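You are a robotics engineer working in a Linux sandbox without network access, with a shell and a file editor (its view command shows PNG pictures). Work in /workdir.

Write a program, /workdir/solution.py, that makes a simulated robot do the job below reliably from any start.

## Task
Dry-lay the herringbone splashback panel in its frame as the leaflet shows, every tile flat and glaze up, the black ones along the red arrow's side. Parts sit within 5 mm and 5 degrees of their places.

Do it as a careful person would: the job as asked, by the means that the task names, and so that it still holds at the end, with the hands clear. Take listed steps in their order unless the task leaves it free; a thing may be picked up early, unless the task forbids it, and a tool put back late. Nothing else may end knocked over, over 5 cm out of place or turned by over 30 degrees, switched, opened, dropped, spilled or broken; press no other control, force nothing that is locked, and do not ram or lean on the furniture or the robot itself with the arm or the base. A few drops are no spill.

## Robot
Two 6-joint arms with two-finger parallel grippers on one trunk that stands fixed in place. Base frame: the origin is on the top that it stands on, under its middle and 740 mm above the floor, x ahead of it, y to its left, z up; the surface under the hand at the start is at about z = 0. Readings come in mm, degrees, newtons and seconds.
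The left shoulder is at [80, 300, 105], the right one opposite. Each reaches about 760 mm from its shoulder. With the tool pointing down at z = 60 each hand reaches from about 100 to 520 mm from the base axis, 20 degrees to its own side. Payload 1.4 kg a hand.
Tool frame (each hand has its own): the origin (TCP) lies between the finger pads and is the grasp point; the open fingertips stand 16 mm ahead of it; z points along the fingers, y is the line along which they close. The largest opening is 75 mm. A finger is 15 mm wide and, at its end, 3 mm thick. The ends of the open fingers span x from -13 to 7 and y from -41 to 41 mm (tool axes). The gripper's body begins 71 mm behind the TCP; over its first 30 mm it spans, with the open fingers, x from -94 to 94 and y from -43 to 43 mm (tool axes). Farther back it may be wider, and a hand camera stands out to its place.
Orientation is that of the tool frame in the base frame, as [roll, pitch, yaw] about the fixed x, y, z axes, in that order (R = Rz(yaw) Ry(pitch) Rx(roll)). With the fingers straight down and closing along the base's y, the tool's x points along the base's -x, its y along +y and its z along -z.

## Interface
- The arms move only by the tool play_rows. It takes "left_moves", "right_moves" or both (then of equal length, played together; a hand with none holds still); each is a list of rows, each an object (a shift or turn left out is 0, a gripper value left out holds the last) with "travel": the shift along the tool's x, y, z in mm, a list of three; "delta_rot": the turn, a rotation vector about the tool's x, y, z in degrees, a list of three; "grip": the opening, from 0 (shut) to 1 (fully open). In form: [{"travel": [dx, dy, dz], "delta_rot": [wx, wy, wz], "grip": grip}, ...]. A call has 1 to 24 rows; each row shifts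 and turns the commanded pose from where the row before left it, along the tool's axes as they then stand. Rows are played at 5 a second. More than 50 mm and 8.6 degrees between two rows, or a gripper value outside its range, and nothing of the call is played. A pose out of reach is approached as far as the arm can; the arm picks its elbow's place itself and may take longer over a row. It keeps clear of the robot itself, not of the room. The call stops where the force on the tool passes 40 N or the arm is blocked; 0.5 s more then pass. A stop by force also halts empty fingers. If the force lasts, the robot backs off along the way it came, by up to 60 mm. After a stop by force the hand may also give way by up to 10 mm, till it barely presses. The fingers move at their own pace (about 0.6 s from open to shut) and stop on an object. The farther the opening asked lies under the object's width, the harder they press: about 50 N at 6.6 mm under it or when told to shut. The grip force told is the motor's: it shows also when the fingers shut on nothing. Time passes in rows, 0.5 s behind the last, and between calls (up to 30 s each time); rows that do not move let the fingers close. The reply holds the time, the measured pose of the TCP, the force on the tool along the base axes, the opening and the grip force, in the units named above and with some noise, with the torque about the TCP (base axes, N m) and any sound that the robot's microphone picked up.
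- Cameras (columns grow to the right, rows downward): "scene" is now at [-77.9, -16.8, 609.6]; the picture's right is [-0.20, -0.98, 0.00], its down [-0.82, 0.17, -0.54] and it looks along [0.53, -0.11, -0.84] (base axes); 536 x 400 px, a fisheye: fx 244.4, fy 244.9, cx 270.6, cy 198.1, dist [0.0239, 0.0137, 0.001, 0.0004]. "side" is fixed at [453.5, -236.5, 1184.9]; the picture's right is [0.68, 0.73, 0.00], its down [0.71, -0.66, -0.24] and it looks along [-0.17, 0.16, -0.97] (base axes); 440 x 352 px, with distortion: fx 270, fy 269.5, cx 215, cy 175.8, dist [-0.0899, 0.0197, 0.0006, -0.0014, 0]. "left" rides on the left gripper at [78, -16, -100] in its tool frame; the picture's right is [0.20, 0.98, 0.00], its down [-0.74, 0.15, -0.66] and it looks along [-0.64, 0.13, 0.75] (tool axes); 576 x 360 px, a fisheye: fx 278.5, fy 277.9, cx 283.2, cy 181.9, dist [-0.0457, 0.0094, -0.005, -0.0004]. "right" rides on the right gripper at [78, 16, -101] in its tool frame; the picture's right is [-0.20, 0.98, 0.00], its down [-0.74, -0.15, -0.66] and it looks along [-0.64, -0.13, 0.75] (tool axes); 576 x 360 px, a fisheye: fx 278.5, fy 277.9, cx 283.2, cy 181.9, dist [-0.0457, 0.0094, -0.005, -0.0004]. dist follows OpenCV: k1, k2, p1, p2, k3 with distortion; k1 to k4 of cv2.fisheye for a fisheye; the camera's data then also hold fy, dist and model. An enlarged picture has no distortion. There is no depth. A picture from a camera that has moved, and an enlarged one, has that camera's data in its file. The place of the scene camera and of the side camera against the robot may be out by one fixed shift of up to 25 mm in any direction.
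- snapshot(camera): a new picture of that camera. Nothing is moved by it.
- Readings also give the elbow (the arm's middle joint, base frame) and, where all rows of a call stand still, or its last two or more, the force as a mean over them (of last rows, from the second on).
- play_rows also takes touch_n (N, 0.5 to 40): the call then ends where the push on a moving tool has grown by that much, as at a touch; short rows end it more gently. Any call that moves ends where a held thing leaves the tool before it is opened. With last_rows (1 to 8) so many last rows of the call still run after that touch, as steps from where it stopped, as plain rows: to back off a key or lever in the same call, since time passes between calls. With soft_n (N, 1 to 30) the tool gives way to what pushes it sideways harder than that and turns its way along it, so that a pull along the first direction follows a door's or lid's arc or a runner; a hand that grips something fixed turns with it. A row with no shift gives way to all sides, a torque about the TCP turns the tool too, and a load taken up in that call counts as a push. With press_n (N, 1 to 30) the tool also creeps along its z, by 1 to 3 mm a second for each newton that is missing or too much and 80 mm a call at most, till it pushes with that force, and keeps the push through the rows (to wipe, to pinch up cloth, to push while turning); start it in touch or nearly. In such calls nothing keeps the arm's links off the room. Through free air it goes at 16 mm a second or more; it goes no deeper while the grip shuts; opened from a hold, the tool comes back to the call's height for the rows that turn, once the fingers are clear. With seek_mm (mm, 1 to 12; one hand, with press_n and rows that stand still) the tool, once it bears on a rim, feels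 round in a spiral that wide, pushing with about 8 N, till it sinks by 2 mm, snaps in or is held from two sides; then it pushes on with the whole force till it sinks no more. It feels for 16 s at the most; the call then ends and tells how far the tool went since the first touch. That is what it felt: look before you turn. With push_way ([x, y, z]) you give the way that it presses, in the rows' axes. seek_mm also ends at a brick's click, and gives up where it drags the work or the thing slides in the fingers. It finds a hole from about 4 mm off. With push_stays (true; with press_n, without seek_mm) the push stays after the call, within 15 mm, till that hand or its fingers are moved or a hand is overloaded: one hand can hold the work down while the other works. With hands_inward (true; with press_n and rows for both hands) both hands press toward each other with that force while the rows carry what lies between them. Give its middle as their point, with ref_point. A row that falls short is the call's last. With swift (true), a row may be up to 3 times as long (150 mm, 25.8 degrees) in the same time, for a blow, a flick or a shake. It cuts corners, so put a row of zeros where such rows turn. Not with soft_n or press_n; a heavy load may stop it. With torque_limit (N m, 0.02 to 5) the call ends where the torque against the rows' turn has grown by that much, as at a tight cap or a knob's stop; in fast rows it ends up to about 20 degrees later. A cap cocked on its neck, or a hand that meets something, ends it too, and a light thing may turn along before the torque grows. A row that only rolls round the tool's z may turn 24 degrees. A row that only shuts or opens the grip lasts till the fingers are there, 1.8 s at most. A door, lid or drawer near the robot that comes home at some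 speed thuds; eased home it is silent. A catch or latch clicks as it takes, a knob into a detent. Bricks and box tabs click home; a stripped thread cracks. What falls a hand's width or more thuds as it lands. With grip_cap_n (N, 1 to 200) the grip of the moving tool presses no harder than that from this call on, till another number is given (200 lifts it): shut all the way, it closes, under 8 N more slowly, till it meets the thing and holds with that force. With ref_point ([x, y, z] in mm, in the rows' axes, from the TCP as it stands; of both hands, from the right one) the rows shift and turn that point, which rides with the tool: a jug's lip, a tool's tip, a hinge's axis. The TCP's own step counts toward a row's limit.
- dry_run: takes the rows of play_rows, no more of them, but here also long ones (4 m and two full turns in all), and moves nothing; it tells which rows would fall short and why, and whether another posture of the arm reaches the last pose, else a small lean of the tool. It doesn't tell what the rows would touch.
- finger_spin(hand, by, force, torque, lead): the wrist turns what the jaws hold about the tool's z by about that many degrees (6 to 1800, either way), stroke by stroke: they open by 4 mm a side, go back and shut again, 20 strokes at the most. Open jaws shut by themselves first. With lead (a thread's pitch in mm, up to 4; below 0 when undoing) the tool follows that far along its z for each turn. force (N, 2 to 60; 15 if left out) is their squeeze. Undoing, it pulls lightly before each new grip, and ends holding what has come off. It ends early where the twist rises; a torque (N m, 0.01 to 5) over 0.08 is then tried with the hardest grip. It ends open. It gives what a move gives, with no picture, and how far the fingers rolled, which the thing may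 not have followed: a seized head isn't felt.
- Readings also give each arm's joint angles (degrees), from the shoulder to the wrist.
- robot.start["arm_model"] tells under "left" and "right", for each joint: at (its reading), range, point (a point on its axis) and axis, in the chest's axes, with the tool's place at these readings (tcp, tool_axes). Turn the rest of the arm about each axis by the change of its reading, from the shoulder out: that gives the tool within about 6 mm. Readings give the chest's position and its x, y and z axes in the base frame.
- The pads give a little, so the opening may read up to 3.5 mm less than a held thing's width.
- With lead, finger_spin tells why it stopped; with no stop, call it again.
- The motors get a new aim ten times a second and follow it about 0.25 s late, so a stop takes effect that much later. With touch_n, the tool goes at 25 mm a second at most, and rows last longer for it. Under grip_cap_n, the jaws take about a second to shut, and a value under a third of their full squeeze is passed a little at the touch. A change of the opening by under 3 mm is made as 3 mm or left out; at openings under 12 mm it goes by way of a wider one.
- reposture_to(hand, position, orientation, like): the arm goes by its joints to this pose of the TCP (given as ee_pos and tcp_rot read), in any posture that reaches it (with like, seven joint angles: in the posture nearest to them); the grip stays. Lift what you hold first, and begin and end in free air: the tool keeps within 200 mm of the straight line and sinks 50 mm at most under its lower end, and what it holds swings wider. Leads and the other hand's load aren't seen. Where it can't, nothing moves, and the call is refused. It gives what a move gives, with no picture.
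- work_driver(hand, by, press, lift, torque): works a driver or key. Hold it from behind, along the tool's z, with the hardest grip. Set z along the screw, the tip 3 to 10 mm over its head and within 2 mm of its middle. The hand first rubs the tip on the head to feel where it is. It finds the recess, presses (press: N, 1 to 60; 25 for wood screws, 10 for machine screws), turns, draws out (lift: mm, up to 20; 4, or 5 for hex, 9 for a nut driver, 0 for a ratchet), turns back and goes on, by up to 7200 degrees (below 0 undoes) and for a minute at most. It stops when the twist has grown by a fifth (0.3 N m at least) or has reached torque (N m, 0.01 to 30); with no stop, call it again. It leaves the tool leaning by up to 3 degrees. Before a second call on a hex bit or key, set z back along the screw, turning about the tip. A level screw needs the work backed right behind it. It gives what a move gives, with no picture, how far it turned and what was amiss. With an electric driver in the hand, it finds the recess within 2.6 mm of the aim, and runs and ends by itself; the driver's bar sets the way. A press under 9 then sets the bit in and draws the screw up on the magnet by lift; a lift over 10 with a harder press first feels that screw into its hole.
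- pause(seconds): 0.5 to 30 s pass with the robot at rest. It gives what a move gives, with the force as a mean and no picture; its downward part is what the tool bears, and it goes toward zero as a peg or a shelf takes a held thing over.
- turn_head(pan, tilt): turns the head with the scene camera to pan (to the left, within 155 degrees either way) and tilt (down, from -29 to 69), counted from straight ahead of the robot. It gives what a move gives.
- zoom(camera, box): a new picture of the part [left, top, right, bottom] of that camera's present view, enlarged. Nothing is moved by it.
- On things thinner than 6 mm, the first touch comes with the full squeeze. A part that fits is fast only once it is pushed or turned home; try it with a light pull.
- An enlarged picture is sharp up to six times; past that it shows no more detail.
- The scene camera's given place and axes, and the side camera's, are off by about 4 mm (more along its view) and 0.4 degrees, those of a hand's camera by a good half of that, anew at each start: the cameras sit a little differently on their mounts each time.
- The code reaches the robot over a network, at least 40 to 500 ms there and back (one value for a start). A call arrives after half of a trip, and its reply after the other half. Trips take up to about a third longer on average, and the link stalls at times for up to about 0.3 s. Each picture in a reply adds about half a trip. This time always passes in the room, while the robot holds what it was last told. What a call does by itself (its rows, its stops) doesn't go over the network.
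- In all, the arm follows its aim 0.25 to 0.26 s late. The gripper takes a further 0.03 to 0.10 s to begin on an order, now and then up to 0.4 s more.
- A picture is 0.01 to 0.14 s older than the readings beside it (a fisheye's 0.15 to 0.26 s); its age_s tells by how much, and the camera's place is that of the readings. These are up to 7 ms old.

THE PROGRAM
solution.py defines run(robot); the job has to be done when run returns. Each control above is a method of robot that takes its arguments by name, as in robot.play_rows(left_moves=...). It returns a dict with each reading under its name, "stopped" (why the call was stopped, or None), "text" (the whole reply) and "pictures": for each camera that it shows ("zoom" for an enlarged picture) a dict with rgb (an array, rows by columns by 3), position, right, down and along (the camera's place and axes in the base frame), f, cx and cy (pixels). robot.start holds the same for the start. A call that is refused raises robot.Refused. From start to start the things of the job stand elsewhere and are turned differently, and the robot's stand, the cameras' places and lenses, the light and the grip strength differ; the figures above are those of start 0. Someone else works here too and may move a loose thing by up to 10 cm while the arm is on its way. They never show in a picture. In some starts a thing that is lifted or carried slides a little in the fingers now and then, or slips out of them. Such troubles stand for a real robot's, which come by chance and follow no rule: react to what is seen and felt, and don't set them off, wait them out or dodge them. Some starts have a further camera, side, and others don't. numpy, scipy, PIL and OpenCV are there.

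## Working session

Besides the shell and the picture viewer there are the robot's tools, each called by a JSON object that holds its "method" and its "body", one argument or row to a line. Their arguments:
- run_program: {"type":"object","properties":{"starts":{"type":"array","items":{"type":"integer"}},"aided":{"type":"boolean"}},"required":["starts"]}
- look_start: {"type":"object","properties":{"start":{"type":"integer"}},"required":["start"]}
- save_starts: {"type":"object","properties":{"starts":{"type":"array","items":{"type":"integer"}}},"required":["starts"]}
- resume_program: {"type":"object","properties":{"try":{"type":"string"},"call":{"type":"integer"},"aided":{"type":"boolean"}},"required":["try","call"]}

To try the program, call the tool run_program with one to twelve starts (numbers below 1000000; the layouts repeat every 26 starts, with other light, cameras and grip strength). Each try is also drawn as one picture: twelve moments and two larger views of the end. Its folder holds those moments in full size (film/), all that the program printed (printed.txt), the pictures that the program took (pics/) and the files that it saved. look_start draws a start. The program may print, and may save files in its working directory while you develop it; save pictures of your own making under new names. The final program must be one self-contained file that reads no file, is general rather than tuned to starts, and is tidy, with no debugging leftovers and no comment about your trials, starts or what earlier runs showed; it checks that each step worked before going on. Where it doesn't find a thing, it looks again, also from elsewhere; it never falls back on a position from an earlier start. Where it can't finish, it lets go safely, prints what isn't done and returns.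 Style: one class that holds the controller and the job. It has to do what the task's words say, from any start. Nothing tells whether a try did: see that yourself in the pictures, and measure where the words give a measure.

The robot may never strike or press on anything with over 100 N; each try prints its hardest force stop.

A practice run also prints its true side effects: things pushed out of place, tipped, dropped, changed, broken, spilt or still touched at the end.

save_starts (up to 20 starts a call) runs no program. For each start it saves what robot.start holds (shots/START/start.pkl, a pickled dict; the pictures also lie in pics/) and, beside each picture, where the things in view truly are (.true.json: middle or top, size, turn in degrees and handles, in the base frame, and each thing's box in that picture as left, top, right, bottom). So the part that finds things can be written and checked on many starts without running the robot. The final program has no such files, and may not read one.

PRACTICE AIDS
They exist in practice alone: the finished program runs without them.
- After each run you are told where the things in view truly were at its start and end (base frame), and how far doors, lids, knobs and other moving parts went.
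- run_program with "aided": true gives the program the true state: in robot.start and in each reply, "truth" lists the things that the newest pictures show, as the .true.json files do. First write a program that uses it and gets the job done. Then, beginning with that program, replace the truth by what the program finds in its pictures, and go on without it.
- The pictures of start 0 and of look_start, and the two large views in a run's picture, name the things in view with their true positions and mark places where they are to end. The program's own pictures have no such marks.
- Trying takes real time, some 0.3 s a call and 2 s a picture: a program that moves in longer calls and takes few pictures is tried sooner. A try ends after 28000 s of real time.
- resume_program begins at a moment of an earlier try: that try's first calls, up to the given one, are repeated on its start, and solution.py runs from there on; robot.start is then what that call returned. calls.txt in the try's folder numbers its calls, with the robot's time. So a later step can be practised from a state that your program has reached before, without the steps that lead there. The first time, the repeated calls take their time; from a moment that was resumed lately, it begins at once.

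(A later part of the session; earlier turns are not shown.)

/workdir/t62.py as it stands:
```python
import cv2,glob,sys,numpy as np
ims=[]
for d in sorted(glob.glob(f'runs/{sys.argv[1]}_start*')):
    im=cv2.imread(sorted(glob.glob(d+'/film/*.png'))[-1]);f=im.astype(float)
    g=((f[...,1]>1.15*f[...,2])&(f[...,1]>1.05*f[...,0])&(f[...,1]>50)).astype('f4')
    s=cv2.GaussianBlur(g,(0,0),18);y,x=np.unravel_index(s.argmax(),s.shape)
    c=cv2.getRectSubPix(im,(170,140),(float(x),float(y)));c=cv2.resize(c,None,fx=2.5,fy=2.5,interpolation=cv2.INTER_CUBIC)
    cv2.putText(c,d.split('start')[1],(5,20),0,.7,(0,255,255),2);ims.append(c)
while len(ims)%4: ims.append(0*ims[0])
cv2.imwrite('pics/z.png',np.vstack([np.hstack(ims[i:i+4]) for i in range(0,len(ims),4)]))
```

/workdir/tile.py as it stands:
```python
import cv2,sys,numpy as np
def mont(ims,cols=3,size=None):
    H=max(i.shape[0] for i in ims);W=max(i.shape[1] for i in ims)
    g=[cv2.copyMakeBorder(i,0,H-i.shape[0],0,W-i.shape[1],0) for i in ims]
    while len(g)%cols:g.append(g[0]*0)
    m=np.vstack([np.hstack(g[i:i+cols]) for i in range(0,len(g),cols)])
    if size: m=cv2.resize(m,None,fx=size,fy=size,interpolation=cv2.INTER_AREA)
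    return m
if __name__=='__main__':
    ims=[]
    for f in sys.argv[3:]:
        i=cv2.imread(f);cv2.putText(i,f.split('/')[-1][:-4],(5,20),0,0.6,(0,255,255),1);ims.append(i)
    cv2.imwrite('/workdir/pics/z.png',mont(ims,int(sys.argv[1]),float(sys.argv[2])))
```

View /workdir/pics/z.png

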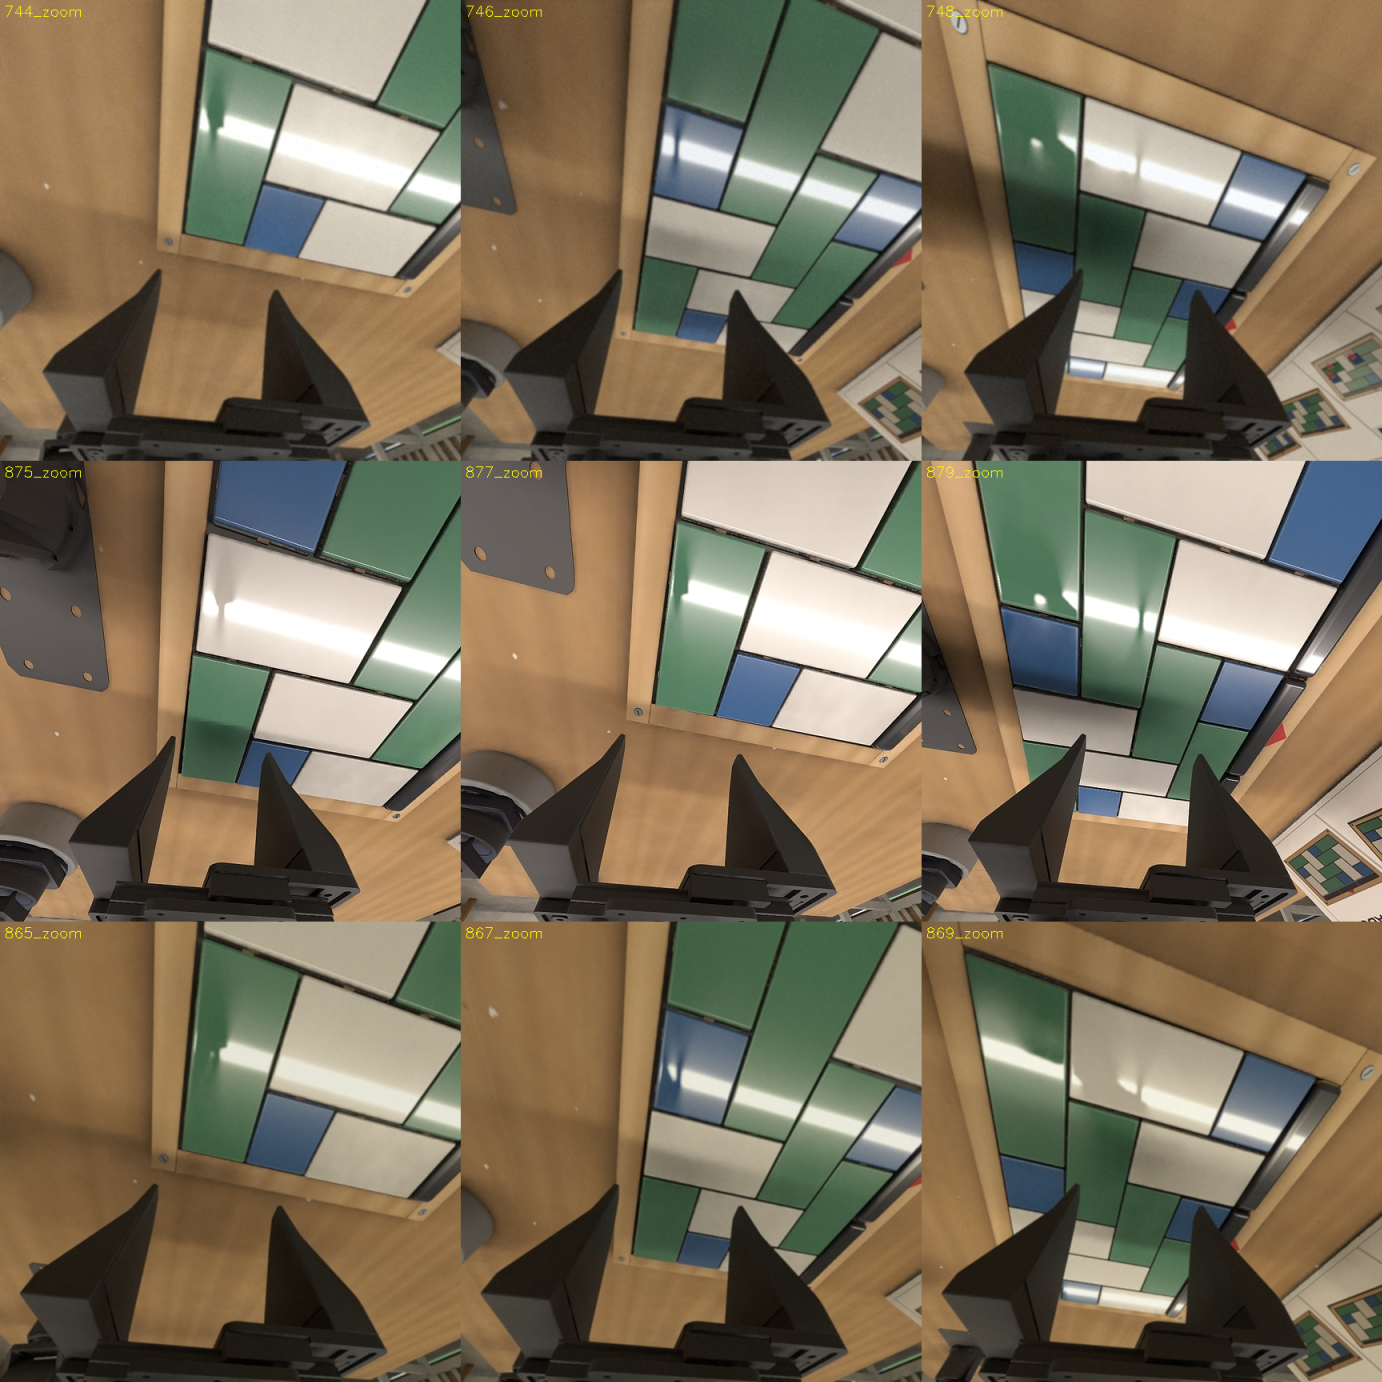

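```bash
cd /workdir && for d in runs/037_start* ; do echo $d $(grep turn_head $d/calls.txt | awk '{print $1}' | tr '\n' ' '); done; for d in runs/041_start53 runs/041_start50; do grep -E "^(survey|search|look_behind|===|-> frame|-> [0-9])" $d/log.txt | grep -A1 -E "^(survey|look_behind)" | cut -c1-330 | grep -v "^--"; echo; done
```

```text
runs/037_start102 1
runs/037_start105 1
runs/037_start108 1
runs/037_start111 1
runs/037_start113 1
runs/037_start115 1
runs/037_start117 1
runs/037_start119 1
runs/037_start121 1
runs/037_start123 1
runs/037_start125 1
runs/037_start127 1
survey 0
-> frame (282.9,292.3,-0.0|0.0) 13 whi(311.8,-64.2,0.0|160.4) whi(529.7,-138.1,0.0|140.8) gre(46.7,658.9,0.0|141.3) blu(85.3,116.6,-0.0|15.4) blu(570.2,12.5,-0.0|73.2) whi(383.3,-208.4,0.0|93.9) whi(350.2,75.4,0.0|173.9) blu(459.9,417.3,0.0|8.3) whi(167.5,-27.7,0.0|54.9) blu(533.5,586.2,0.0|65.4) bla(88.0,-150.4,-0.0|18.3) bla(4
survey 75
-> frame (282.9,292.3,-0.0|0.0) 13 whi(313.2,-62.7,0.0|160.4) whi(529.7,-138.1,0.0|140.8) gre(46.7,658.9,0.0|141.3) blu(86.1,116.4,0.0|15.4) blu(570.2,12.5,-0.0|73.2) whi(383.3,-208.4,0.0|93.9) whi(350.7,76.4,0.0|173.9) blu(459.8,417.6,0.0|6.7) whi(169.1,-27.3,0.0|55.1) blu(533.5,586.2,0.0|65.4) gre(354.3,507.4,-0.0|80.8)
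survey 85
-> frame (282.9,292.3,-0.0|0.0) 13 whi(313.2,-62.7,0.0|160.4) whi(529.7,-138.1,0.0|140.8) gre(46.7,658.9,0.0|141.3) blu(86.1,116.4,0.0|15.4) blu(570.2,12.5,-0.0|73.2) whi(383.3,-208.4,0.0|93.9) whi(350.7,76.4,0.0|173.9) blu(459.8,417.6,0.0|6.7) whi(169.1,-27.3,0.0|55.1) blu(533.5,586.2,0.0|65.4) gre(354.3,507.4,-0.0|80.8)
survey 95
-> frame (282.9,292.3,-0.0|0.0) 13 whi(313.2,-62.7,0.0|160.4) whi(529.7,-138.1,0.0|140.8) gre(46.7,658.9,0.0|141.3) blu(86.1,116.4,0.0|15.4) blu(570.2,12.5,-0.0|73.2) whi(383.3,-208.4,0.0|93.9) whi(350.7,76.4,0.0|173.9) blu(459.8,417.6,0.0|6.7) whi(169.1,-27.3,0.0|55.1) blu(533.5,586.2,0.0|65.4) gre(357.1,523.6,0.0|81.7)

survey 0
-> frame (321.8,228.3,0.0|-45.2) 15 blu(318.2,-165.0,-0.0|28.3) blu(341.3,-0.6,0.0|55.4) gre(542.2,188.5,0.0|38.1) gre(500.3,382.2,-0.0|147.7) whi(177.5,23.4,0.0|18.6) gre(513.1,517.9,0.0|149.0) whi(187.9,-219.5,0.0|127.3) whi(241.8,-81.5,0.0|16.3) whi(33.1,116.3,0.0|144.8) gre(594.6,409.4,0.0|125.2) bla(433.8,99.7,-0.0|70.5) bl
survey 508
-> frame (321.8,228.3,0.0|-45.2) 16 blu(607.5,274.6,0.0|51.0) blu(735.7,369.7,0.0|73.3) gre(454.7,717.8,-0.0|135.6)
survey 519
-> frame (321.8,228.3,0.0|-45.2) 16 blu(607.5,274.6,0.0|51.0) blu(735.7,369.7,0.0|73.3) gre(454.7,717.8,-0.0|135.6)
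survey 529
-> frame (321.8,228.3,0.0|-45.2) 16 blu(607.5,274.6,0.0|51.0) blu(735.7,369.7,0.0|73.3) gre(454.7,717.8,-0.0|135.6)
```

```bash
cd /workdir && python3 - <<'E'
import glob
for r in ('037','043'):
  for d in sorted(glob.glob(f'runs/{r}_start*')):
    L=[l.split() for l in open(d+'/calls.txt') if l[0].isdigit()]
    out=[];k=0
    for l in L:
        if l[3]=='zoom': k+=1
        else:
            if k>=6: out.append(int(l[0])-k)
            k=0
    print(d,out)
E
grep -E "^(search|-> frame|look_behind|-> [0-9]|  look)" runs/041_start53/log.txt | sed -n '/^search 105/,+8p' | cut -c1-420
```

```text
runs/037_start102 [5, 553, 561, 569, 592, 600, 608, 658, 666, 674, 726, 734, 742, 765, 773, 781, 804, 812, 820, 868, 876, 884, 907, 915, 923, 946, 954, 962, 985, 993, 1001, 1024, 1032, 1040, 1063, 1071, 1079, 1102, 1110, 1118, 1141, 1149, 1157, 1180, 1188, 1196, 1219, 1227, 1235]
runs/037_start105 [5, 88, 96, 104, 355, 363, 371, 727, 735, 743]
runs/037_start108 [5, 83, 91, 99, 454, 462, 470]
runs/037_start111 [5, 120, 128, 136, 652, 660, 668, 766, 774, 782]
runs/037_start113 [5, 373, 381, 389, 458, 466, 474, 839, 847, 855]
runs/037_start115 [5, 118, 126, 134, 710, 718, 726]
runs/037_start117 [5, 131, 139, 147, 185, 193, 201]
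runs/037_start119 [5, 134, 142, 150, 246, 254, 262, 477, 485, 493, 558, 566, 574]
runs/037_start121 [5, 120, 128, 136]
runs/037_start123 [5, 88, 96, 104, 143, 151, 159, 520, 528, 536]
runs/037_start125 [5, 114, 122, 130, 476, 484, 492]
runs/037_start127 [5, 126, 134, 142, 365, 373, 381, 416, 424, 432, 713, 721, 729, 780, 788, 796]
runs/043_start130 [5, 443, 453, 463, 680, 690, 700]
runs/043_start132 [5, 439, 449, 459, 507, 517, 527, 757, 767, 777]
runs/043_start133 [5, 394, 404, 414]
runs/043_start135 [5, 137, 147, 157, 623, 633, 643]
runs/043_start136 [5, 123, 133, 143, 540, 550, 560, 602, 612, 622]
runs/043_start138 [5, 390, 400, 410, 458, 468, 478, 521, 531, 541]
runs/043_start140 [5, 130, 140, 150, 908]
runs/043_start142 [5, 179, 189, 199, 243, 253, 263, 481, 491, 501, 581, 591, 601]
runs/043_start144 [5, 444, 454, 464]
runs/043_start146 [5, 94, 104, 114, 760, 770, 780]
runs/043_start148 [5, 511, 521, 531]
runs/043_start150 [5, 375, 385, 395, 441, 451, 461, 729, 739, 749]
search 105 black
  look_behind_mast 105
  look 113 l tr=1 d[0.5 0.8 -0.7|-0.4 -0.8 0.1] sd[0.6 0.7 0.7] n=182/185
  look 115 l tr=0 d[0.0 0.0 0.0|0.0 0.0 0.0] sd[2.8 2.8 2.6] n=0/0
  look 117 l tr=1 d[0.4 0.0 0.1|-0.5 0.1 0.3] sd[1.7 1.6 0.8] n=118/118
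-> frame (282.9,292.3,-0.0|0.0) 16 whi(313.2,-62.7,0.0|160.4) whi(529.7,-138.1,0.0|140.8) gre(47.3,659.1,0.0|141.4) blu(89.8,123.6,-0.0|15.7) blu(570.2,12.5,-0.0|73.2) whi(383.3,-208.4,0.0|93.9) whi(350.7,76.4,0.0|173.9) blu(459.8,417.6,0.0|6.7) whi(161.1,-25.5,-0.0|55.1) blu(531.7,587.9,0.0|65.0) gre(356.6,524.4,0.0|81.1) gre(234.1,613.9,-0.0|16.6) gre(362.2,788.2,-0.0|142.6) bla(419.2,645.4,-0.0|20.6)
  look 119 l tr=1 d[-0.1 -0.6 1.1|-0.1 0.0 0.1] sd[1.6 1.5 0.8] n=177/177 foc=1.00 (419.2,644.7,-0.0|20.3) moved[-0.0 -0.7 -0.0|-0.0 0.0 -0.3] est-true [12.2 -6.3 -0. ] 0.3
  look 123 l tr=1 d[-0.3 -0.0 0.3|-0.2 -0.0 -0.1] sd[1.4 1.4 0.8] n=138/139 foc=0.98 (419.5,645.4,-0.0|20.3) moved[0.3 0.7 -0.0|-0.0 0.0 0.0] est-true [12.5 -5.6 -0. ] 0.3
  look 126 l tr=1 d[0.0 0.1 -0.2|-0.1 -0.0 0.0] sd[1.4 1.3 0.8] n=133/133 foc=1.00 (417.7,642.8,9.0|20.3 t1.2) moved[-0.1 0.2 -0.3|-0.2 0.3 -0.1] est-true [12.8 -6.1 -1. ] 0.3
```

```bash
cd /workdir && grep -n "def park" -A14 src/b_motion.py; ls runs/043_start138/pics | grep png | awk -F_ '$1>=384 && $1<=425' | tr '\n' ' '; sed -n '383,425p' runs/043_start138/calls.txt | awk '{printf "%s:%s ", $1,$4}'
```

```text
267:    def park(self, arm, swing=PARK_SWINGS[0]):
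268-        goal = self.about_base(arm, math.copysign(swing, arm.base[1]), 200, 110)
269-        if size_of(change_between(self.true_pose(arm), goal)) > 30:
270-            self.rise(arm)
271-            self.travel(arm, goal, leeway=math.inf)
272-
273-    def let_go(self, arm):
274-        tile, arm.held = arm.held, None
275-        tile.pose = self.true_pose(arm) @ arm.hold
276-        return tile
386_zoom.png 392_zoom.png 399_zoom.png 402_zoom.png 406_zoom.png 411_zoom.png 414_zoom.png 418_zoom.png 424_zoom.png 383:play_rows 384:zoom 385:turn_head 386:snapshot 387:play_rows 388:play_rows 389:play_rows 390:zoom 391:zoom 392:zoom 393:zoom 394:zoom 395:zoom 396:turn_head 397:snapshot 398:play_rows 399:play_rows 400:zoom 401:zoom 402:zoom 403:zoom 404:zoom 405:zoom 406:turn_head 407:snapshot 408:play_rows 409:play_rows 410:zoom 411:zoom 412:zoom 413:zoom 414:zoom 415:zoom 416:turn_head 417:snapshot 418:zoom 419:turn_head 420:snapshot 421:zoom 422:play_rows 423:zoom 424:play_rows 425:zoom 
```

```bash
cd /workdir && ls runs/041_start53/pics | grep png | awk -F_ '$1>=76 && $1<=112' | tr '\n' ' '; python3 tile.py 6 0.5 $(ls runs/041_start53/pics/*_zoom.png | awk -F'[/_]' '$5>=76 && $5<=104')
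```

```text
079_zoom.png 084_zoom.png 089_zoom.png 091_scene.png 095_zoom.png 096_zoom.png 097_zoom.png 098_zoom.png 099_zoom.png 100_zoom.png 103_scene.png 107_zoom.png 108_zoom.png 109_zoom.png 110_zoom.png 111_zoom.png 112_zoom.png 
```

View /workdir/pics/z.png

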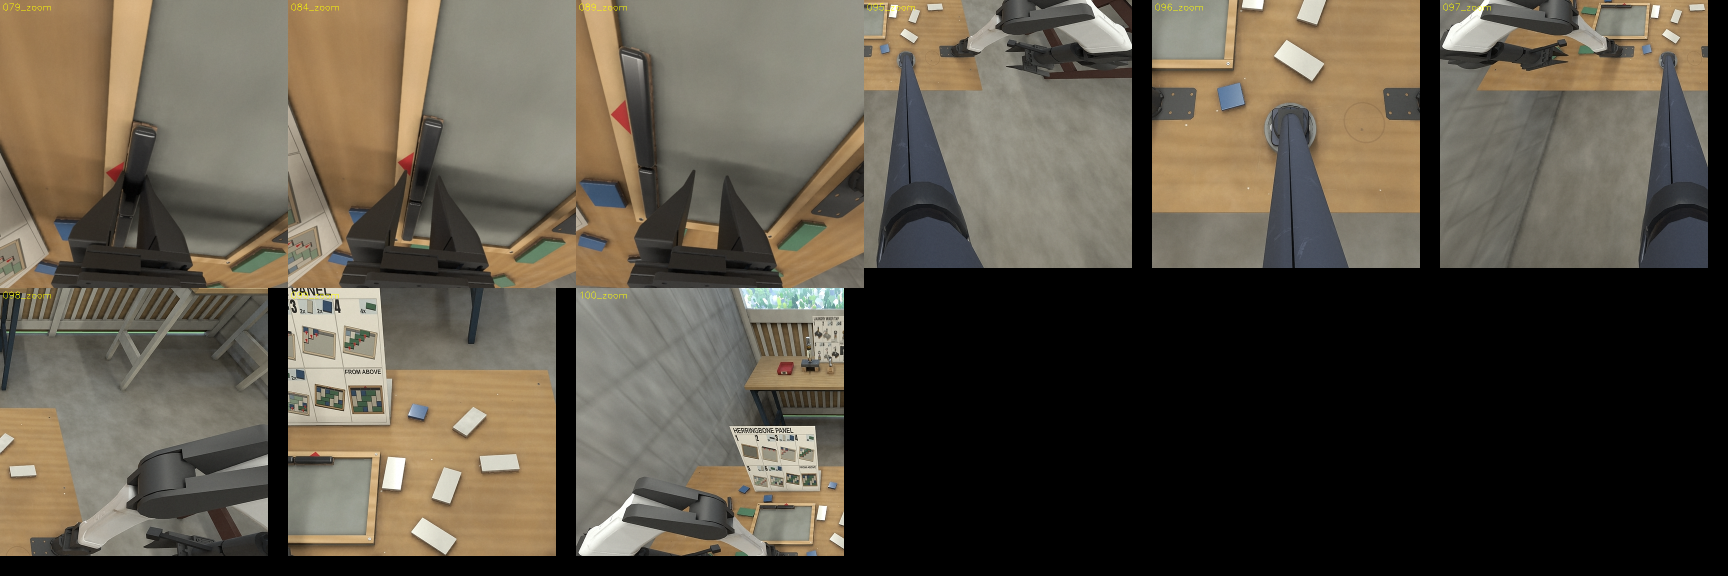

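```bash
cd /workdir
cmp solution.py final_v2.py && echo same
```

```text
same
```

{"method": "run_program", "body": {
  "starts": [131,134,137,139,141,143,145,147,149,152,154,155],
  "aided": false
}}

```text
start 131: the program ran to its end; ended at 1225 s after 871 calls; force stops 0; side effects: none; picture: runs/044_start131/film.png
truly, at the start (base frame, mm): black pencil tile middle [453.0, 307.0, 8.0], turned -89.0 degrees; black pencil tile middle [75.0, -143.0, 8.0], turned -162.0 degrees; black pencil tile middle [407.0, 651.0, 8.0], turned 20.0 degrees; square blue tile middle [557.0, 21.0, 6.0], turned -106.0 degrees; white tile middle [520.0, -130.0, 6.0], turned -39.0 degrees; white tile middle [338.0, 83.0, 6.0], turned -6.0 degrees; square blue tile middle [73.0, 124.0, 6.0], turned -165.0 degrees; green tile middle [351.0, 798.0, 6.0], turned 143.0 degrees; green tile middle [344.0, 532.0, 6.0], turned -99.0 degrees; green tile middle [34.0, 668.0, 6.0], turned -39.0 degrees; green tile middle [222.0, 622.0, 6.0], turned 16.0 degrees; white tile middle [373.0, -201.0, 6.0], turned 94.0 degrees; white tile middle [301.0, -57.0, 6.0], turned 160.0 degrees; white tile middle [156.0, -20.0, 6.0], turned -125.0 degrees; square blue tile middle [521.0, 595.0, 6.0], turned -25.0 degrees; square blue tile middle [447.0, 426.0, 6.0], turned -174.0 degrees
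truly, at the end (base frame, mm): black pencil tile middle [375.0, 405.0, 17.0], turned 90.0 degrees; black pencil tile middle [375.0, 301.0, 17.0], turned -90.0 degrees; black pencil tile middle [375.0, 198.0, 17.0], turned -90.0 degrees; square blue tile middle [183.0, 326.0, 15.0], turned 90.0 degrees; white tile middle [312.0, 172.0, 15.0], turned 0.0 degrees; white tile middle [209.0, 275.0, 15.0], turned 0.0 degrees; square blue tile middle [338.0, 327.0, 15.0], turned -180.0 degrees; green tile middle [183.0, 404.0, 15.0], turned -90.0 degrees; green tile middle [338.0, 249.0, 15.0], turned -90.0 degrees; green tile middle [235.0, 352.0, 15.0], turned -90.0 degrees; green tile middle [287.0, 301.0, 15.0], turned 90.0 degrees; white tile middle [261.0, 223.0, 15.0], turned 0.0 degrees; white tile middle [312.0, 378.0, 15.0], turned 180.0 degrees; white tile middle [261.0, 430.0, 15.0], turned 0.0 degrees; square blue tile middle [235.0, 171.0, 15.0], turned -90.0 degrees; square blue tile middle [338.0, 430.0, 15.0], turned 90.0 degrees
The panel is laid.

start 134: the program ran to its end; ended at 906 s after 757 calls; force stops 0; side effects: none; picture: runs/044_start134/film.png
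truly, at the start (base frame, mm): black pencil tile middle [298.0, 25.0, 8.0], turned -10.0 degrees; black pencil tile middle [353.0, -712.0, 8.0], turned -23.0 degrees; black pencil tile middle [290.0, 108.0, 8.0], turned -16.0 degrees; square blue tile middle [519.0, -452.0, 6.0], turned -23.0 degrees; white tile middle [237.0, -567.0, 6.0], turned 124.0 degrees; white tile middle [417.0, -550.0, 6.0], turned 170.0 degrees; square blue tile middle [446.0, -373.0, 6.0], turned 12.0 degrees; green tile middle [409.0, 35.0, 6.0], turned -98.0 degrees; green tile middle [459.0, 254.0, 6.0], turned 37.0 degrees; green tile middle [260.0, 319.0, 6.0], turned 79.0 degrees; green tile middle [153.0, 93.0, 6.0], turned -12.0 degrees; white tile middle [1.0, -527.0, 6.0], turned 7.0 degrees; white tile middle [504.0, -657.0, 6.0], turned 169.0 degrees; white tile middle [191.0, -458.0, 6.0], turned 8.0 degrees; square blue tile middle [305.0, 211.0, 6.0], turned 102.0 degrees; square blue tile middle [536.0, 106.0, 6.0], turned 174.0 degrees
truly, at the end (base frame, mm): black pencil tile middle [375.0, -96.0, 17.0], turned 90.0 degrees; black pencil tile middle [375.0, -303.0, 17.0], turned 90.0 degrees; black pencil tile middle [375.0, -200.0, 17.0], turned -90.0 degrees; square blue tile middle [235.0, -330.0, 15.0], turned 90.0 degrees; white tile middle [261.0, -69.0, 15.0], turned -180.0 degrees; white tile middle [208.0, -224.0, 15.0], turned 180.0 degrees; square blue tile middle [338.0, -70.0, 15.0], turned 90.0 degrees; green tile middle [234.0, -147.0, 15.0], turned -90.0 degrees; green tile middle [183.0, -302.0, 15.0], turned -90.0 degrees; green tile middle [183.0, -95.0, 15.0], turned -90.0 degrees; green tile middle [338.0, -252.0, 15.0], turned -90.0 degrees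; white tile middle [312.0, -122.0, 15.0], turned 180.0 degrees; white tile middle [261.0, -278.0, 15.0], turned 180.0 degrees; white tile middle [312.0, -330.0, 15.0], turned 0.0 degrees; square blue tile middle [338.0, -174.0, 15.0], turned 180.0 degrees; square blue tile middle [182.0, -173.0, 15.0], turned 90.0 degrees
black tile (column 3, row 1): the tile slipped out of the fingers
The panel is laid.

start 137: the program ran to its end; ended at 1074 s after 804 calls; force stops 0; side effects: none; picture: runs/044_start137/film.png
truly, at the start (base frame, mm): black pencil tile middle [235.0, 66.0, 8.0], turned -128.0 degrees; black pencil tile middle [259.0, -234.0, 8.0], turned -159.0 degrees; black pencil tile middle [386.0, 718.0, 8.0], turned 50.0 degrees; square blue tile middle [264.0, -143.0, 6.0], turned 95.0 degrees; white tile middle [361.0, 27.0, 6.0], turned -178.0 degrees; white tile middle [503.0, -25.0, 6.0], turned -25.0 degrees; square blue tile middle [394.0, -128.0, 6.0], turned 51.0 degrees; green tile middle [310.0, 544.0, 6.0], turned -118.0 degrees; green tile middle [578.0, 576.0, 6.0], turned -140.0 degrees; green tile middle [246.0, 758.0, 6.0], turned 89.0 degrees; green tile middle [62.0, 679.0, 6.0], turned 58.0 degrees; white tile middle [133.0, -90.0, 6.0], turned 90.0 degrees; white tile middle [285.0, -54.0, 6.0], turned 10.0 degrees; white tile middle [124.0, 46.0, 6.0], turned 180.0 degrees; square blue tile middle [442.0, 414.0, 6.0], turned 95.0 degrees; square blue tile middle [162.0, 581.0, 6.0], turned 82.0 degrees
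truly, at the end (base frame, mm): black pencil tile middle [375.0, 404.0, 17.0], turned 90.0 degrees; black pencil tile middle [375.0, 300.0, 17.0], turned -90.0 degrees; black pencil tile middle [375.0, 197.0, 17.0], turned -90.0 degrees; square blue tile middle [182.0, 327.0, 15.0], turned 0.0 degrees; white tile middle [312.0, 378.0, 15.0], turned -180.0 degrees; white tile middle [312.0, 171.0, 15.0], turned 0.0 degrees; square blue tile middle [235.0, 171.0, 15.0], turned -90.0 degrees; green tile middle [338.0, 249.0, 15.0], turned 90.0 degrees; green tile middle [235.0, 353.0, 15.0], turned 90.0 degrees; green tile middle [183.0, 404.0, 15.0], turned 90.0 degrees; green tile middle [287.0, 301.0, 15.0], turned -90.0 degrees; white tile middle [261.0, 223.0, 15.0], turned -180.0 degrees; white tile middle [208.0, 275.0, 15.0], turned 0.0 degrees; white tile middle [261.0, 430.0, 15.0], turned -180.0 degrees; square blue tile middle [338.0, 430.0, 15.0], turned 90.0 degrees; square blue tile middle [338.0, 327.0, 15.0], turned 0.0 degrees
white tile (column 6, row 2): the tile slipped out of the fingers
The panel is laid.

start 139: the program ran to its end; ended at 1004 s after 796 calls; force stops 0; side effects: none; picture: runs/044_start139/film.png
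truly, at the start (base frame, mm): black pencil tile middle [161.0, 194.0, 8.0], turned -88.0 degrees; black pencil tile middle [394.0, -240.0, 8.0], turned -178.0 degrees; black pencil tile middle [94.0, 664.0, 8.0], turned -133.0 degrees; square blue tile middle [521.0, -187.0, 6.0], turned 148.0 degrees; white tile middle [384.0, -68.0, 6.0], turned -15.0 degrees; white tile middle [351.0, 31.0, 6.0], turned 10.0 degrees; square blue tile middle [582.0, -105.0, 6.0], turned 77.0 degrees; green tile middle [408.0, 703.0, 6.0], turned -22.0 degrees; green tile middle [365.0, 482.0, 6.0], turned -136.0 degrees; green tile middle [241.0, 645.0, 6.0], turned 2.0 degrees; green tile middle [213.0, 569.0, 6.0], turned 1.0 degrees; white tile middle [190.0, -225.0, 6.0], turned -91.0 degrees; white tile middle [223.0, -65.0, 6.0], turned 19.0 degrees; white tile middle [181.0, 35.0, 6.0], turned 179.0 degrees; square blue tile middle [535.0, 576.0, 6.0], turned -54.0 degrees; square blue tile middle [496.0, 454.0, 6.0], turned 125.0 degrees
truly, at the end (base frame, mm): black pencil tile middle [425.0, 355.0, 17.0], turned 90.0 degrees; black pencil tile middle [425.0, 251.0, 17.0], turned 90.0 degrees; black pencil tile middle [425.0, 147.0, 17.0], turned 90.0 degrees; square blue tile middle [388.0, 276.0, 15.0], turned -90.0 degrees; white tile middle [311.0, 173.0, 15.0], turned 0.0 degrees; white tile middle [311.0, 381.0, 15.0], turned 0.0 degrees; square blue tile middle [285.0, 121.0, 15.0], turned 0.0 degrees; green tile middle [232.0, 354.0, 15.0], turned -90.0 degrees; green tile middle [388.0, 199.0, 15.0], turned 90.0 degrees; green tile middle [285.0, 303.0, 15.0], turned 90.0 degrees; green tile middle [337.0, 250.0, 15.0], turned 90.0 degrees; white tile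 middle [362.0, 121.0, 15.0], turned -180.0 degrees; white tile middle [362.0, 328.0, 15.0], turned 0.0 degrees; white tile middle [258.0, 225.0, 15.0], turned -179.0 degrees; square blue tile middle [232.0, 276.0, 15.0], turned 90.0 degrees; square blue tile middle [388.0, 381.0, 15.0], turned 0.0 degrees
The panel is laid.

start 141: the program ran to its end; ended at 934 s after 746 calls; force stops 0; side effects: none; picture: runs/044_start141/film.png
truly, at the start (base frame, mm): black pencil tile middle [503.0, 270.0, 8.0], turned 130.0 degrees; black pencil tile middle [493.0, -181.0, 8.0], turned 120.0 degrees; black pencil tile middle [228.0, 711.0, 8.0], turned -86.0 degrees; square blue tile middle [323.0, -248.0, 6.0], turned 119.0 degrees; white tile middle [488.0, -37.0, 6.0], turned 1.0 degrees; white tile middle [303.0, -109.0, 6.0], turned 106.0 degrees; square blue tile middle [515.0, 159.0, 6.0], turned 55.0 degrees; green tile middle [355.0, 558.0, 6.0], turned 1.0 degrees; green tile middle [448.0, 488.0, 6.0], turned 0.0 degrees; green tile middle [360.0, 655.0, 6.0], turned 93.0 degrees; green tile middle [237.0, 534.0, 6.0], turned -104.0 degrees; white tile middle [85.0, -136.0, 6.0], turned -132.0 degrees; white tile middle [244.0, 20.0, 6.0], turned 87.0 degrees; white tile middle [118.0, 129.0, 6.0], turned -101.0 degrees; square blue tile middle [501.0, 680.0, 6.0], turned 179.0 degrees; square blue tile middle [472.0, 582.0, 6.0], turned 103.0 degrees
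truly, at the end (base frame, mm): black pencil tile middle [425.0, 355.0, 17.0], turned 90.0 degrees; black pencil tile middle [425.0, 251.0, 17.0], turned -90.0 degrees; black pencil tile middle [425.0, 147.0, 17.0], turned 90.0 degrees; square blue tile middle [233.0, 276.0, 15.0], turned 0.0 degrees; white tile middle [362.0, 121.0, 15.0], turned 0.0 degrees; white tile middle [259.0, 225.0, 15.0], turned 180.0 degrees; square blue tile middle [388.0, 381.0, 15.0], turned -180.0 degrees; green tile middle [285.0, 302.0, 15.0], turned -90.0 degrees; green tile middle [388.0, 198.0, 15.0], turned -90.0 degrees; green tile middle [232.0, 147.0, 15.0], turned -91.0 degrees; green tile middle [336.0, 251.0, 15.0], turned 90.0 degrees; white tile middle [311.0, 172.0, 15.0], turned 0.0 degrees; white tile middle [362.0, 328.0, 15.0], turned -180.0 degrees; white tile middle [311.0, 380.0, 15.0], turned 0.0 degrees; square blue tile middle [285.0, 120.0, 15.0], turned -90.0 degrees; square blue tile middle [388.0, 276.0, 15.0], turned -180.0 degrees
The panel is laid.

start 143: the program ran to its end; ended at 1002 s after 754 calls; force stops 0; side effects: none; picture: runs/044_start143/film.png
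truly, at the start (base frame, mm): black pencil tile middle [491.0, -351.0, 8.0], turned -81.0 degrees; black pencil tile middle [447.0, -680.0, 8.0], turned -9.0 degrees; black pencil tile middle [503.0, 47.0, 8.0], turned 162.0 degrees; square blue tile middle [507.0, -470.0, 6.0], turned -15.0 degrees; white tile middle [372.0, -568.0, 6.0], turned -1.0 degrees; white tile middle [404.0, -489.0, 6.0], turned -176.0 degrees; square blue tile middle [486.0, -568.0, 6.0], turned -164.0 degrees; green tile middle [366.0, 49.0, 6.0], turned 0.0 degrees; green tile middle [582.0, 168.0, 6.0], turned -21.0 degrees; green tile middle [190.0, 150.0, 6.0], turned 10.0 degrees; green tile middle [201.0, 72.0, 6.0], turned -1.0 degrees; white tile middle [242.0, -719.0, 6.0], turned -177.0 degrees; white tile middle [245.0, -572.0, 6.0], turned -7.0 degrees; white tile middle [126.0, -424.0, 6.0], turned 45.0 degrees; square blue tile middle [197.0, 272.0, 6.0], turned -138.0 degrees; square blue tile middle [494.0, -206.0, 6.0], turned 67.0 degrees
truly, at the end (base frame, mm): black pencil tile middle [425.0, -146.0, 17.0], turned 90.0 degrees; black pencil tile middle [425.0, -353.0, 17.0], turned 90.0 degrees; black pencil tile middle [425.0, -250.0, 17.0], turned -90.0 degrees; square blue tile middle [388.0, -223.0, 15.0], turned 90.0 degrees; white tile middle [362.0, -171.0, 15.0], turned 0.0 degrees; white tile middle [311.0, -119.0, 15.0], turned 180.0 degrees; square blue tile middle [233.0, -224.0, 15.0], turned -90.0 degrees; green tile middle [233.0, -353.0, 15.0], turned -90.0 degrees; green tile middle [232.0, -146.0, 15.0], turned -90.0 degrees; green tile middle [285.0, -198.0, 15.0], turned -90.0 degrees; green tile middle [337.0, -249.0, 15.0], turned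 90.0 degrees; white tile middle [311.0, -327.0, 15.0], turned 0.0 degrees; white tile middle [259.0, -275.0, 15.0], turned 0.0 degrees; white tile middle [362.0, -379.0, 15.0], turned 180.0 degrees; square blue tile middle [285.0, -380.0, 15.0], turned -90.0 degrees; square blue tile middle [388.0, -120.0, 15.0], turned 0.0 degrees
The panel is laid.

start 145: the program ran to its end; ended at 1026 s after 883 calls; force stops 0; side effects: none; picture: runs/044_start145/film.png
truly, at the start (base frame, mm): black pencil tile middle [514.0, -187.0, 8.0], turned 95.0 degrees; black pencil tile middle [273.0, -728.0, 8.0], turned -125.0 degrees; black pencil tile middle [437.0, 158.0, 8.0], turned -17.0 degrees; square blue tile middle [542.0, -503.0, 6.0], turned -13.0 degrees; white tile middle [426.0, -586.0, 6.0], turned -53.0 degrees; white tile middle [277.0, -495.0, 6.0], turned 15.0 degrees; square blue tile middle [494.0, -295.0, 6.0], turned -6.0 degrees; green tile middle [374.0, 84.0, 6.0], turned -4.0 degrees; green tile middle [332.0, -40.0, 6.0], turned -3.0 degrees; green tile middle [408.0, 247.0, 6.0], turned -169.0 degrees; green tile middle [235.0, 155.0, 6.0], turned -117.0 degrees; white tile middle [165.0, -630.0, 6.0], turned 114.0 degrees; white tile middle [143.0, -489.0, 6.0], turned -71.0 degrees; white tile middle [410.0, -744.0, 6.0], turned -104.0 degrees; square blue tile middle [590.0, 141.0, 6.0], turned -55.0 degrees; square blue tile middle [506.0, -34.0, 6.0], turned 76.0 degrees
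truly, at the end (base frame, mm): black pencil tile middle [425.0, -146.0, 17.0], turned -90.0 degrees; black pencil tile middle [424.0, -354.0, 17.0], turned -91.0 degrees; black pencil tile middle [425.0, -249.0, 17.0], turned -90.0 degrees; square blue tile middle [232.0, -223.0, 15.0], turned 0.0 degrees; white tile middle [362.0, -171.0, 15.0], turned 0.0 degrees; white tile middle [257.0, -275.0, 15.0], turned 0.0 degrees; square blue tile middle [388.0, -120.0, 15.0], turned 90.0 degrees; green tile middle [284.0, -197.0, 15.0], turned 90.0 degrees; green tile middle [232.0, -354.0, 15.0], turned -91.0 degrees; green tile middle [232.0, -145.0, 15.0], turned 90.0 degrees; green tile middle [335.0, -249.0, 15.0], turned -92.0 degrees; white tile middle [310.0, -120.0, 15.0], turned 180.0 degrees; white tile middle [310.0, -327.0, 15.0], turned 0.0 degrees; white tile middle [361.0, -379.0, 15.0], turned -1.0 degrees; square blue tile middle [388.0, -223.0, 15.0], turned 179.0 degrees; square blue tile middle [284.0, -379.0, 15.0], turned -1.0 degrees
black tile (column 1, row 1): the black tile is not seen between the fingers
black tile (column 1, row 1): the black tile is not where it was
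blue tile (column 3, row 2): the blue tile is not seen between the fingers
blue tile (column 3, row 2): the blue tile is not where it was
green tile (column 3, row 3): the green tile cannot be gripped as planned
blue tile (column 6, row 4): the blue tile is not where it was
The panel is laid.

start 147: the program ran to its end; ended at 1213 s after 789 calls; force stops 0; side effects: none; picture: runs/044_start147/film.png
truly, at the start (base frame, mm): black pencil tile middle [485.0, 246.0, 8.0], turned -78.0 degrees; black pencil tile middle [376.0, -163.0, 8.0], turned 93.0 degrees; black pencil tile middle [376.0, 629.0, 8.0], turned 175.0 degrees; square blue tile middle [580.0, -48.0, 6.0], turned 137.0 degrees; white tile middle [386.0, -60.0, 6.0], turned -8.0 degrees; white tile middle [400.0, 22.0, 6.0], turned -5.0 degrees; square blue tile middle [454.0, -194.0, 6.0], turned -53.0 degrees; green tile middle [293.0, 770.0, 6.0], turned 135.0 degrees; green tile middle [371.0, 503.0, 6.0], turned -2.0 degrees; green tile middle [78.0, 641.0, 6.0], turned -51.0 degrees; green tile middle [216.0, 587.0, 6.0], turned -1.0 degrees; white tile middle [190.0, -171.0, 6.0], turned -168.0 degrees; white tile middle [222.0, -65.0, 6.0], turned -9.0 degrees; white tile middle [162.0, 46.0, 6.0], turned -11.0 degrees; square blue tile middle [492.0, 552.0, 6.0], turned -6.0 degrees; square blue tile middle [586.0, 631.0, 6.0], turned 137.0 degrees
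truly, at the end (base frame, mm): black pencil tile middle [425.0, 355.0, 17.0], turned -90.0 degrees; black pencil tile middle [425.0, 251.0, 17.0], turned 90.0 degrees; black pencil tile middle [425.0, 147.0, 17.0], turned 90.0 degrees; square blue tile middle [233.0, 276.0, 15.0], turned -180.0 degrees; white tile middle [362.0, 121.0, 15.0], turned 0.0 degrees; white tile middle [257.0, 224.0, 15.0], turned 0.0 degrees; square blue tile middle [388.0, 276.0, 15.0], turned 180.0 degrees; green tile middle [232.0, 353.0, 15.0], turned -90.0 degrees; green tile middle [388.0, 198.0, 15.0], turned -90.0 degrees; green tile middle [284.0, 302.0, 15.0], turned 90.0 degrees; green tile middle [336.0, 251.0, 15.0], turned -90.0 degrees; white tile middle [311.0, 173.0, 15.0], turned -180.0 degrees; white tile middle [362.0, 329.0, 15.0], turned 0.0 degrees; white tile middle [311.0, 380.0, 15.0], turned 0.0 degrees; square blue tile middle [388.0, 381.0, 15.0], turned 0.0 degrees; square blue tile middle [285.0, 120.0, 15.0], turned -90.0 degrees
The panel is laid.

start 149: the program ran to its end; ended at 994 s after 802 calls; force stops 0; side effects: none; picture: runs/044_start149/film.png
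truly, at the start (base frame, mm): black pencil tile middle [497.0, 65.0, 8.0], turned -115.0 degrees; black pencil tile middle [316.0, -531.0, 8.0], turned 62.0 degrees; black pencil tile middle [130.0, 385.0, 8.0], turned 80.0 degrees; square blue tile middle [524.0, -382.0, 6.0], turned -116.0 degrees; white tile middle [308.0, -279.0, 6.0], turned -17.0 degrees; white tile middle [540.0, -487.0, 6.0], turned 161.0 degrees; square blue tile middle [514.0, -297.0, 6.0], turned -153.0 degrees; green tile middle [531.0, 314.0, 6.0], turned -60.0 degrees; green tile middle [369.0, 226.0, 6.0], turned 98.0 degrees; green tile middle [281.0, 388.0, 6.0], turned 50.0 degrees; green tile middle [255.0, 267.0, 6.0], turned -2.0 degrees; white tile middle [209.0, -490.0, 6.0], turned -41.0 degrees; white tile middle [203.0, -369.0, 6.0], turned -2.0 degrees; white tile middle [114.0, -65.0, 6.0], turned -93.0 degrees; square blue tile middle [416.0, 390.0, 6.0], turned -164.0 degrees; square blue tile middle [474.0, 189.0, 6.0], turned -75.0 degrees
truly, at the end (base frame, mm): black pencil tile middle [425.0, 55.0, 17.0], turned -90.0 degrees; black pencil tile middle [425.0, -49.0, 17.0], turned -90.0 degrees; black pencil tile middle [425.0, -153.0, 17.0], turned -90.0 degrees; square blue tile middle [388.0, -25.0, 15.0], turned 0.0 degrees; white tile middle [362.0, 28.0, 15.0], turned 0.0 degrees; white tile middle [311.0, -128.0, 15.0], turned -180.0 degrees; square blue tile middle [285.0, -180.0, 15.0], turned 180.0 degrees; green tile middle [233.0, -153.0, 15.0], turned -90.0 degrees; green tile middle [336.0, -51.0, 15.0], turned 90.0 degrees; green tile middle [233.0, 54.0, 15.0], turned -90.0 degrees; green tile middle [285.0, 2.0, 15.0], turned -90.0 degrees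; white tile middle [259.0, -76.0, 15.0], turned -1.0 degrees; white tile middle [362.0, -180.0, 15.0], turned 0.0 degrees; white tile middle [311.0, 80.0, 15.0], turned 0.0 degrees; square blue tile middle [233.0, -23.0, 15.0], turned 180.0 degrees; square blue tile middle [388.0, 81.0, 15.0], turned 0.0 degrees
The panel is laid.

start 152: the program ran to its end; ended at 1443 s after 972 calls; force stops 0; side effects: none; picture: runs/044_start152/film.png
truly, at the start (base frame, mm): black pencil tile middle [435.0, 153.0, 8.0], turned 99.0 degrees; black pencil tile middle [131.0, -104.0, 8.0], turned 11.0 degrees; black pencil tile middle [268.0, 735.0, 8.0], turned 65.0 degrees; square blue tile middle [430.0, 55.0, 6.0], turned 93.0 degrees; white tile middle [266.0, -125.0, 6.0], turned -137.0 degrees; white tile middle [448.0, -99.0, 6.0], turned -155.0 degrees; square blue tile middle [533.0, 1.0, 6.0], turned -56.0 degrees; green tile middle [312.0, 629.0, 6.0], turned 2.0 degrees; green tile middle [316.0, 557.0, 6.0], turned -2.0 degrees; green tile middle [276.0, 838.0, 6.0], turned -8.0 degrees; green tile middle [145.0, 717.0, 6.0], turned -151.0 degrees; white tile middle [314.0, 63.0, 6.0], turned -19.0 degrees; white tile middle [151.0, -18.0, 6.0], turned 5.0 degrees; white tile middle [58.0, 106.0, 6.0], turned 153.0 degrees; square blue tile middle [532.0, 636.0, 6.0], turned 23.0 degrees; square blue tile middle [384.0, 771.0, 6.0], turned -39.0 degrees
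truly, at the end (base frame, mm): black pencil tile middle [375.0, 405.0, 17.0], turned -90.0 degrees; black pencil tile middle [375.0, 301.0, 17.0], turned 90.0 degrees; black pencil tile middle [375.0, 198.0, 17.0], turned -90.0 degrees; square blue tile middle [338.0, 431.0, 15.0], turned -180.0 degrees; white tile middle [260.0, 222.0, 15.0], turned 1.0 degrees; white tile middle [312.0, 171.0, 15.0], turned -180.0 degrees; square blue tile middle [338.0, 326.0, 15.0], turned -90.0 degrees; green tile middle [338.0, 248.0, 15.0], turned 90.0 degrees; green tile middle [286.0, 301.0, 15.0], turned -90.0 degrees; green tile middle [234.0, 353.0, 15.0], turned -90.0 degrees; green tile middle [183.0, 197.0, 15.0], turned 90.0 degrees; white tile middle [261.0, 431.0, 15.0], turned 0.0 degrees; white tile middle [209.0, 275.0, 15.0], turned 0.0 degrees; white tile middle [312.0, 378.0, 15.0], turned -180.0 degrees; square blue tile middle [235.0, 170.0, 15.0], turned -180.0 degrees; square blue tile middle [182.0, 326.0, 15.0], turned 90.0 degrees
black tile (column 3, row 1): the tile slipped out of the fingers
white tile (column 1, row 3): the tile slipped out of the fingers
green tile (column 4, row 2): the tile slipped out of the fingers
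white tile (column 4, row 4): the tile slipped out of the fingers
white tile (column 5, row 3): the tile slipped out of the fingers
The panel is laid.

start 154: the program ran to its end; ended at 1689 s after 1276 calls; force stops 0; side effects: none; picture: runs/044_start154/film.png
truly, at the start (base frame, mm): black pencil tile middle [442.0, 102.0, 8.0], turned 71.0 degrees; black pencil tile middle [87.0, -150.0, 8.0], turned 20.0 degrees; black pencil tile middle [657.0, 628.0, 8.0], turned -75.0 degrees; square blue tile middle [330.0, -161.0, 6.0], turned -152.0 degrees; white tile middle [190.0, 28.0, 6.0], turned 19.0 degrees; white tile middle [255.0, -77.0, 6.0], turned 16.0 degrees; square blue tile middle [355.0, 4.0, 6.0], turned 56.0 degrees; green tile middle [606.0, 416.0, 6.0], turned -55.0 degrees; green tile middle [556.0, 195.0, 6.0], turned -142.0 degrees; green tile middle [465.0, 726.0, 6.0], turned -44.0 degrees; green tile middle [524.0, 524.0, 6.0], turned -31.0 degrees; white tile middle [-125.0, 38.0, 6.0], turned 147.0 degrees; white tile middle [200.0, -217.0, 6.0], turned 127.0 degrees; white tile middle [44.0, 121.0, 6.0], turned -35.0 degrees; square blue tile middle [746.0, 375.0, 6.0], turned -107.0 degrees; square blue tile middle [618.0, 280.0, 6.0], turned -129.0 degrees
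truly, at the end (base frame, mm): black pencil tile middle [480.0, 233.0, 17.0], turned 45.0 degrees; black pencil tile middle [407.0, 160.0, 17.0], turned 45.0 degrees; black pencil tile middle [334.0, 87.0, 17.0], turned 45.0 degrees; square blue tile middle [290.0, 314.0, 15.0], turned -135.0 degrees; white tile middle [418.0, 332.0, 15.0], turned -45.0 degrees; white tile middle [418.0, 260.0, 15.0], turned -45.0 degrees; square blue tile middle [473.0, 278.0, 15.0], turned 135.0 degrees; green tile middle [344.0, 369.0, 15.0], turned 45.0 degrees; green tile middle [345.0, 223.0, 15.0], turned -135.0 degrees; green tile middle [198.0, 222.0, 15.0], turned -135.0 degrees; green tile middle [345.0, 296.0, 15.0], turned 45.0 degrees; white tile middle [271.0, 112.0, 15.0], turned 135.0 degrees; white tile middle [272.0, 186.0, 15.0], turned 135.0 degrees; white tile middle [271.0, 259.0, 15.0], turned -45.0 degrees; square blue tile middle [217.0, 168.0, 15.0], turned 135.0 degrees; square blue tile middle [399.0, 204.0, 15.0], turned 135.0 degrees
blue tile (column 3, row 2): the blue tile is not where it was
white tile (column 5, row 3): the white tile is not where it was
white tile (column 6, row 2): no free way for the right arm
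white tile (column 6, row 2): no free way for the right arm
white tile (column 6, row 2): no free way for the right arm
white tile (column 6, row 2): no free way for the left arm
white tile (column 6, row 2): no free way for the right arm
white tile (column 6, row 2): no free way for the right arm
The panel is laid.

start 155: the program ran to its end; ended at 1152 s after 725 calls; force stops 0; side effects: none; picture: runs/044_start155/film.png
truly, at the start (base frame, mm): black pencil tile middle [513.0, -222.0, 8.0], turned -81.0 degrees; black pencil tile middle [259.0, -654.0, 8.0], turned -5.0 degrees; black pencil tile middle [292.0, 54.0, 8.0], turned -178.0 degrees; square blue tile middle [407.0, -749.0, 6.0], turned 124.0 degrees; white tile middle [370.0, -571.0, 6.0], turned -4.0 degrees; white tile middle [369.0, -467.0, 6.0], turned -13.0 degrees; square blue tile middle [479.0, -469.0, 6.0], turned -69.0 degrees; green tile middle [415.0, 228.0, 6.0], turned 15.0 degrees; green tile middle [447.0, 46.0, 6.0], turned 16.0 degrees; green tile middle [100.0, 163.0, 6.0], turned 13.0 degrees; green tile middle [303.0, -11.0, 6.0], turned -178.0 degrees; white tile middle [224.0, -755.0, 6.0], turned 78.0 degrees; white tile middle [655.0, -542.0, 6.0], turned -110.0 degrees; white tile middle [125.0, -463.0, 6.0], turned -140.0 degrees; square blue tile middle [566.0, 99.0, 6.0], turned -86.0 degrees; square blue tile middle [498.0, -110.0, 6.0], turned -81.0 degrees
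truly, at the end (base frame, mm): black pencil tile middle [425.0, -145.0, 17.0], turned -90.0 degrees; black pencil tile middle [425.0, -352.0, 17.0], turned 90.0 degrees; black pencil tile middle [425.0, -249.0, 17.0], turned -90.0 degrees; square blue tile middle [283.0, -380.0, 15.0], turned 0.0 degrees; white tile middle [362.0, -171.0, 15.0], turned 0.0 degrees; white tile middle [258.0, -276.0, 15.0], turned 0.0 degrees; square blue tile middle [388.0, -224.0, 15.0], turned -1.0 degrees; green tile middle [233.0, -147.0, 15.0], turned -90.0 degrees; green tile middle [285.0, -197.0, 15.0], turned 90.0 degrees; green tile middle [232.0, -354.0, 15.0], turned -91.0 degrees; green tile middle [388.0, -301.0, 15.0], turned -90.0 degrees; white tile middle [310.0, -328.0, 15.0], turned 180.0 degrees; white tile middle [361.0, -379.0, 15.0], turned 180.0 degrees; white tile middle [310.0, -119.0, 15.0], turned 0.0 degrees; square blue tile middle [232.0, -225.0, 15.0], turned -90.0 degrees; square blue tile middle [388.0, -120.0, 15.0], turned 0.0 degrees
white tile (column 6, row 2): the white tile is not where it was
green tile (column 5, row 5): the green tile cannot be gripped as planned
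The panel is laid.
```

```bash
cd /workdir && sed -i 's/c=cv2.getRectSubPix(im,(170,140),(float(x),float(y)))/c=cv2.copyMakeBorder(im,100,100,100,100,0)[y+15:y+185,x+15:x+185]/; s/fx=2.5,fy=2.5/fx=2,fy=2/' t62.py && python3 t62.py 044 && cp pics/z.png pics/ends044.png; for s in 131 137 139 141 147 152 154 149; do ls runs/044_start$s/pics/*zoom.png | sort -V | tail -2; done > /tmp/l; python3 tile.py 4 0.62 $(cat /tmp/l)
```

```text
(no output)
```

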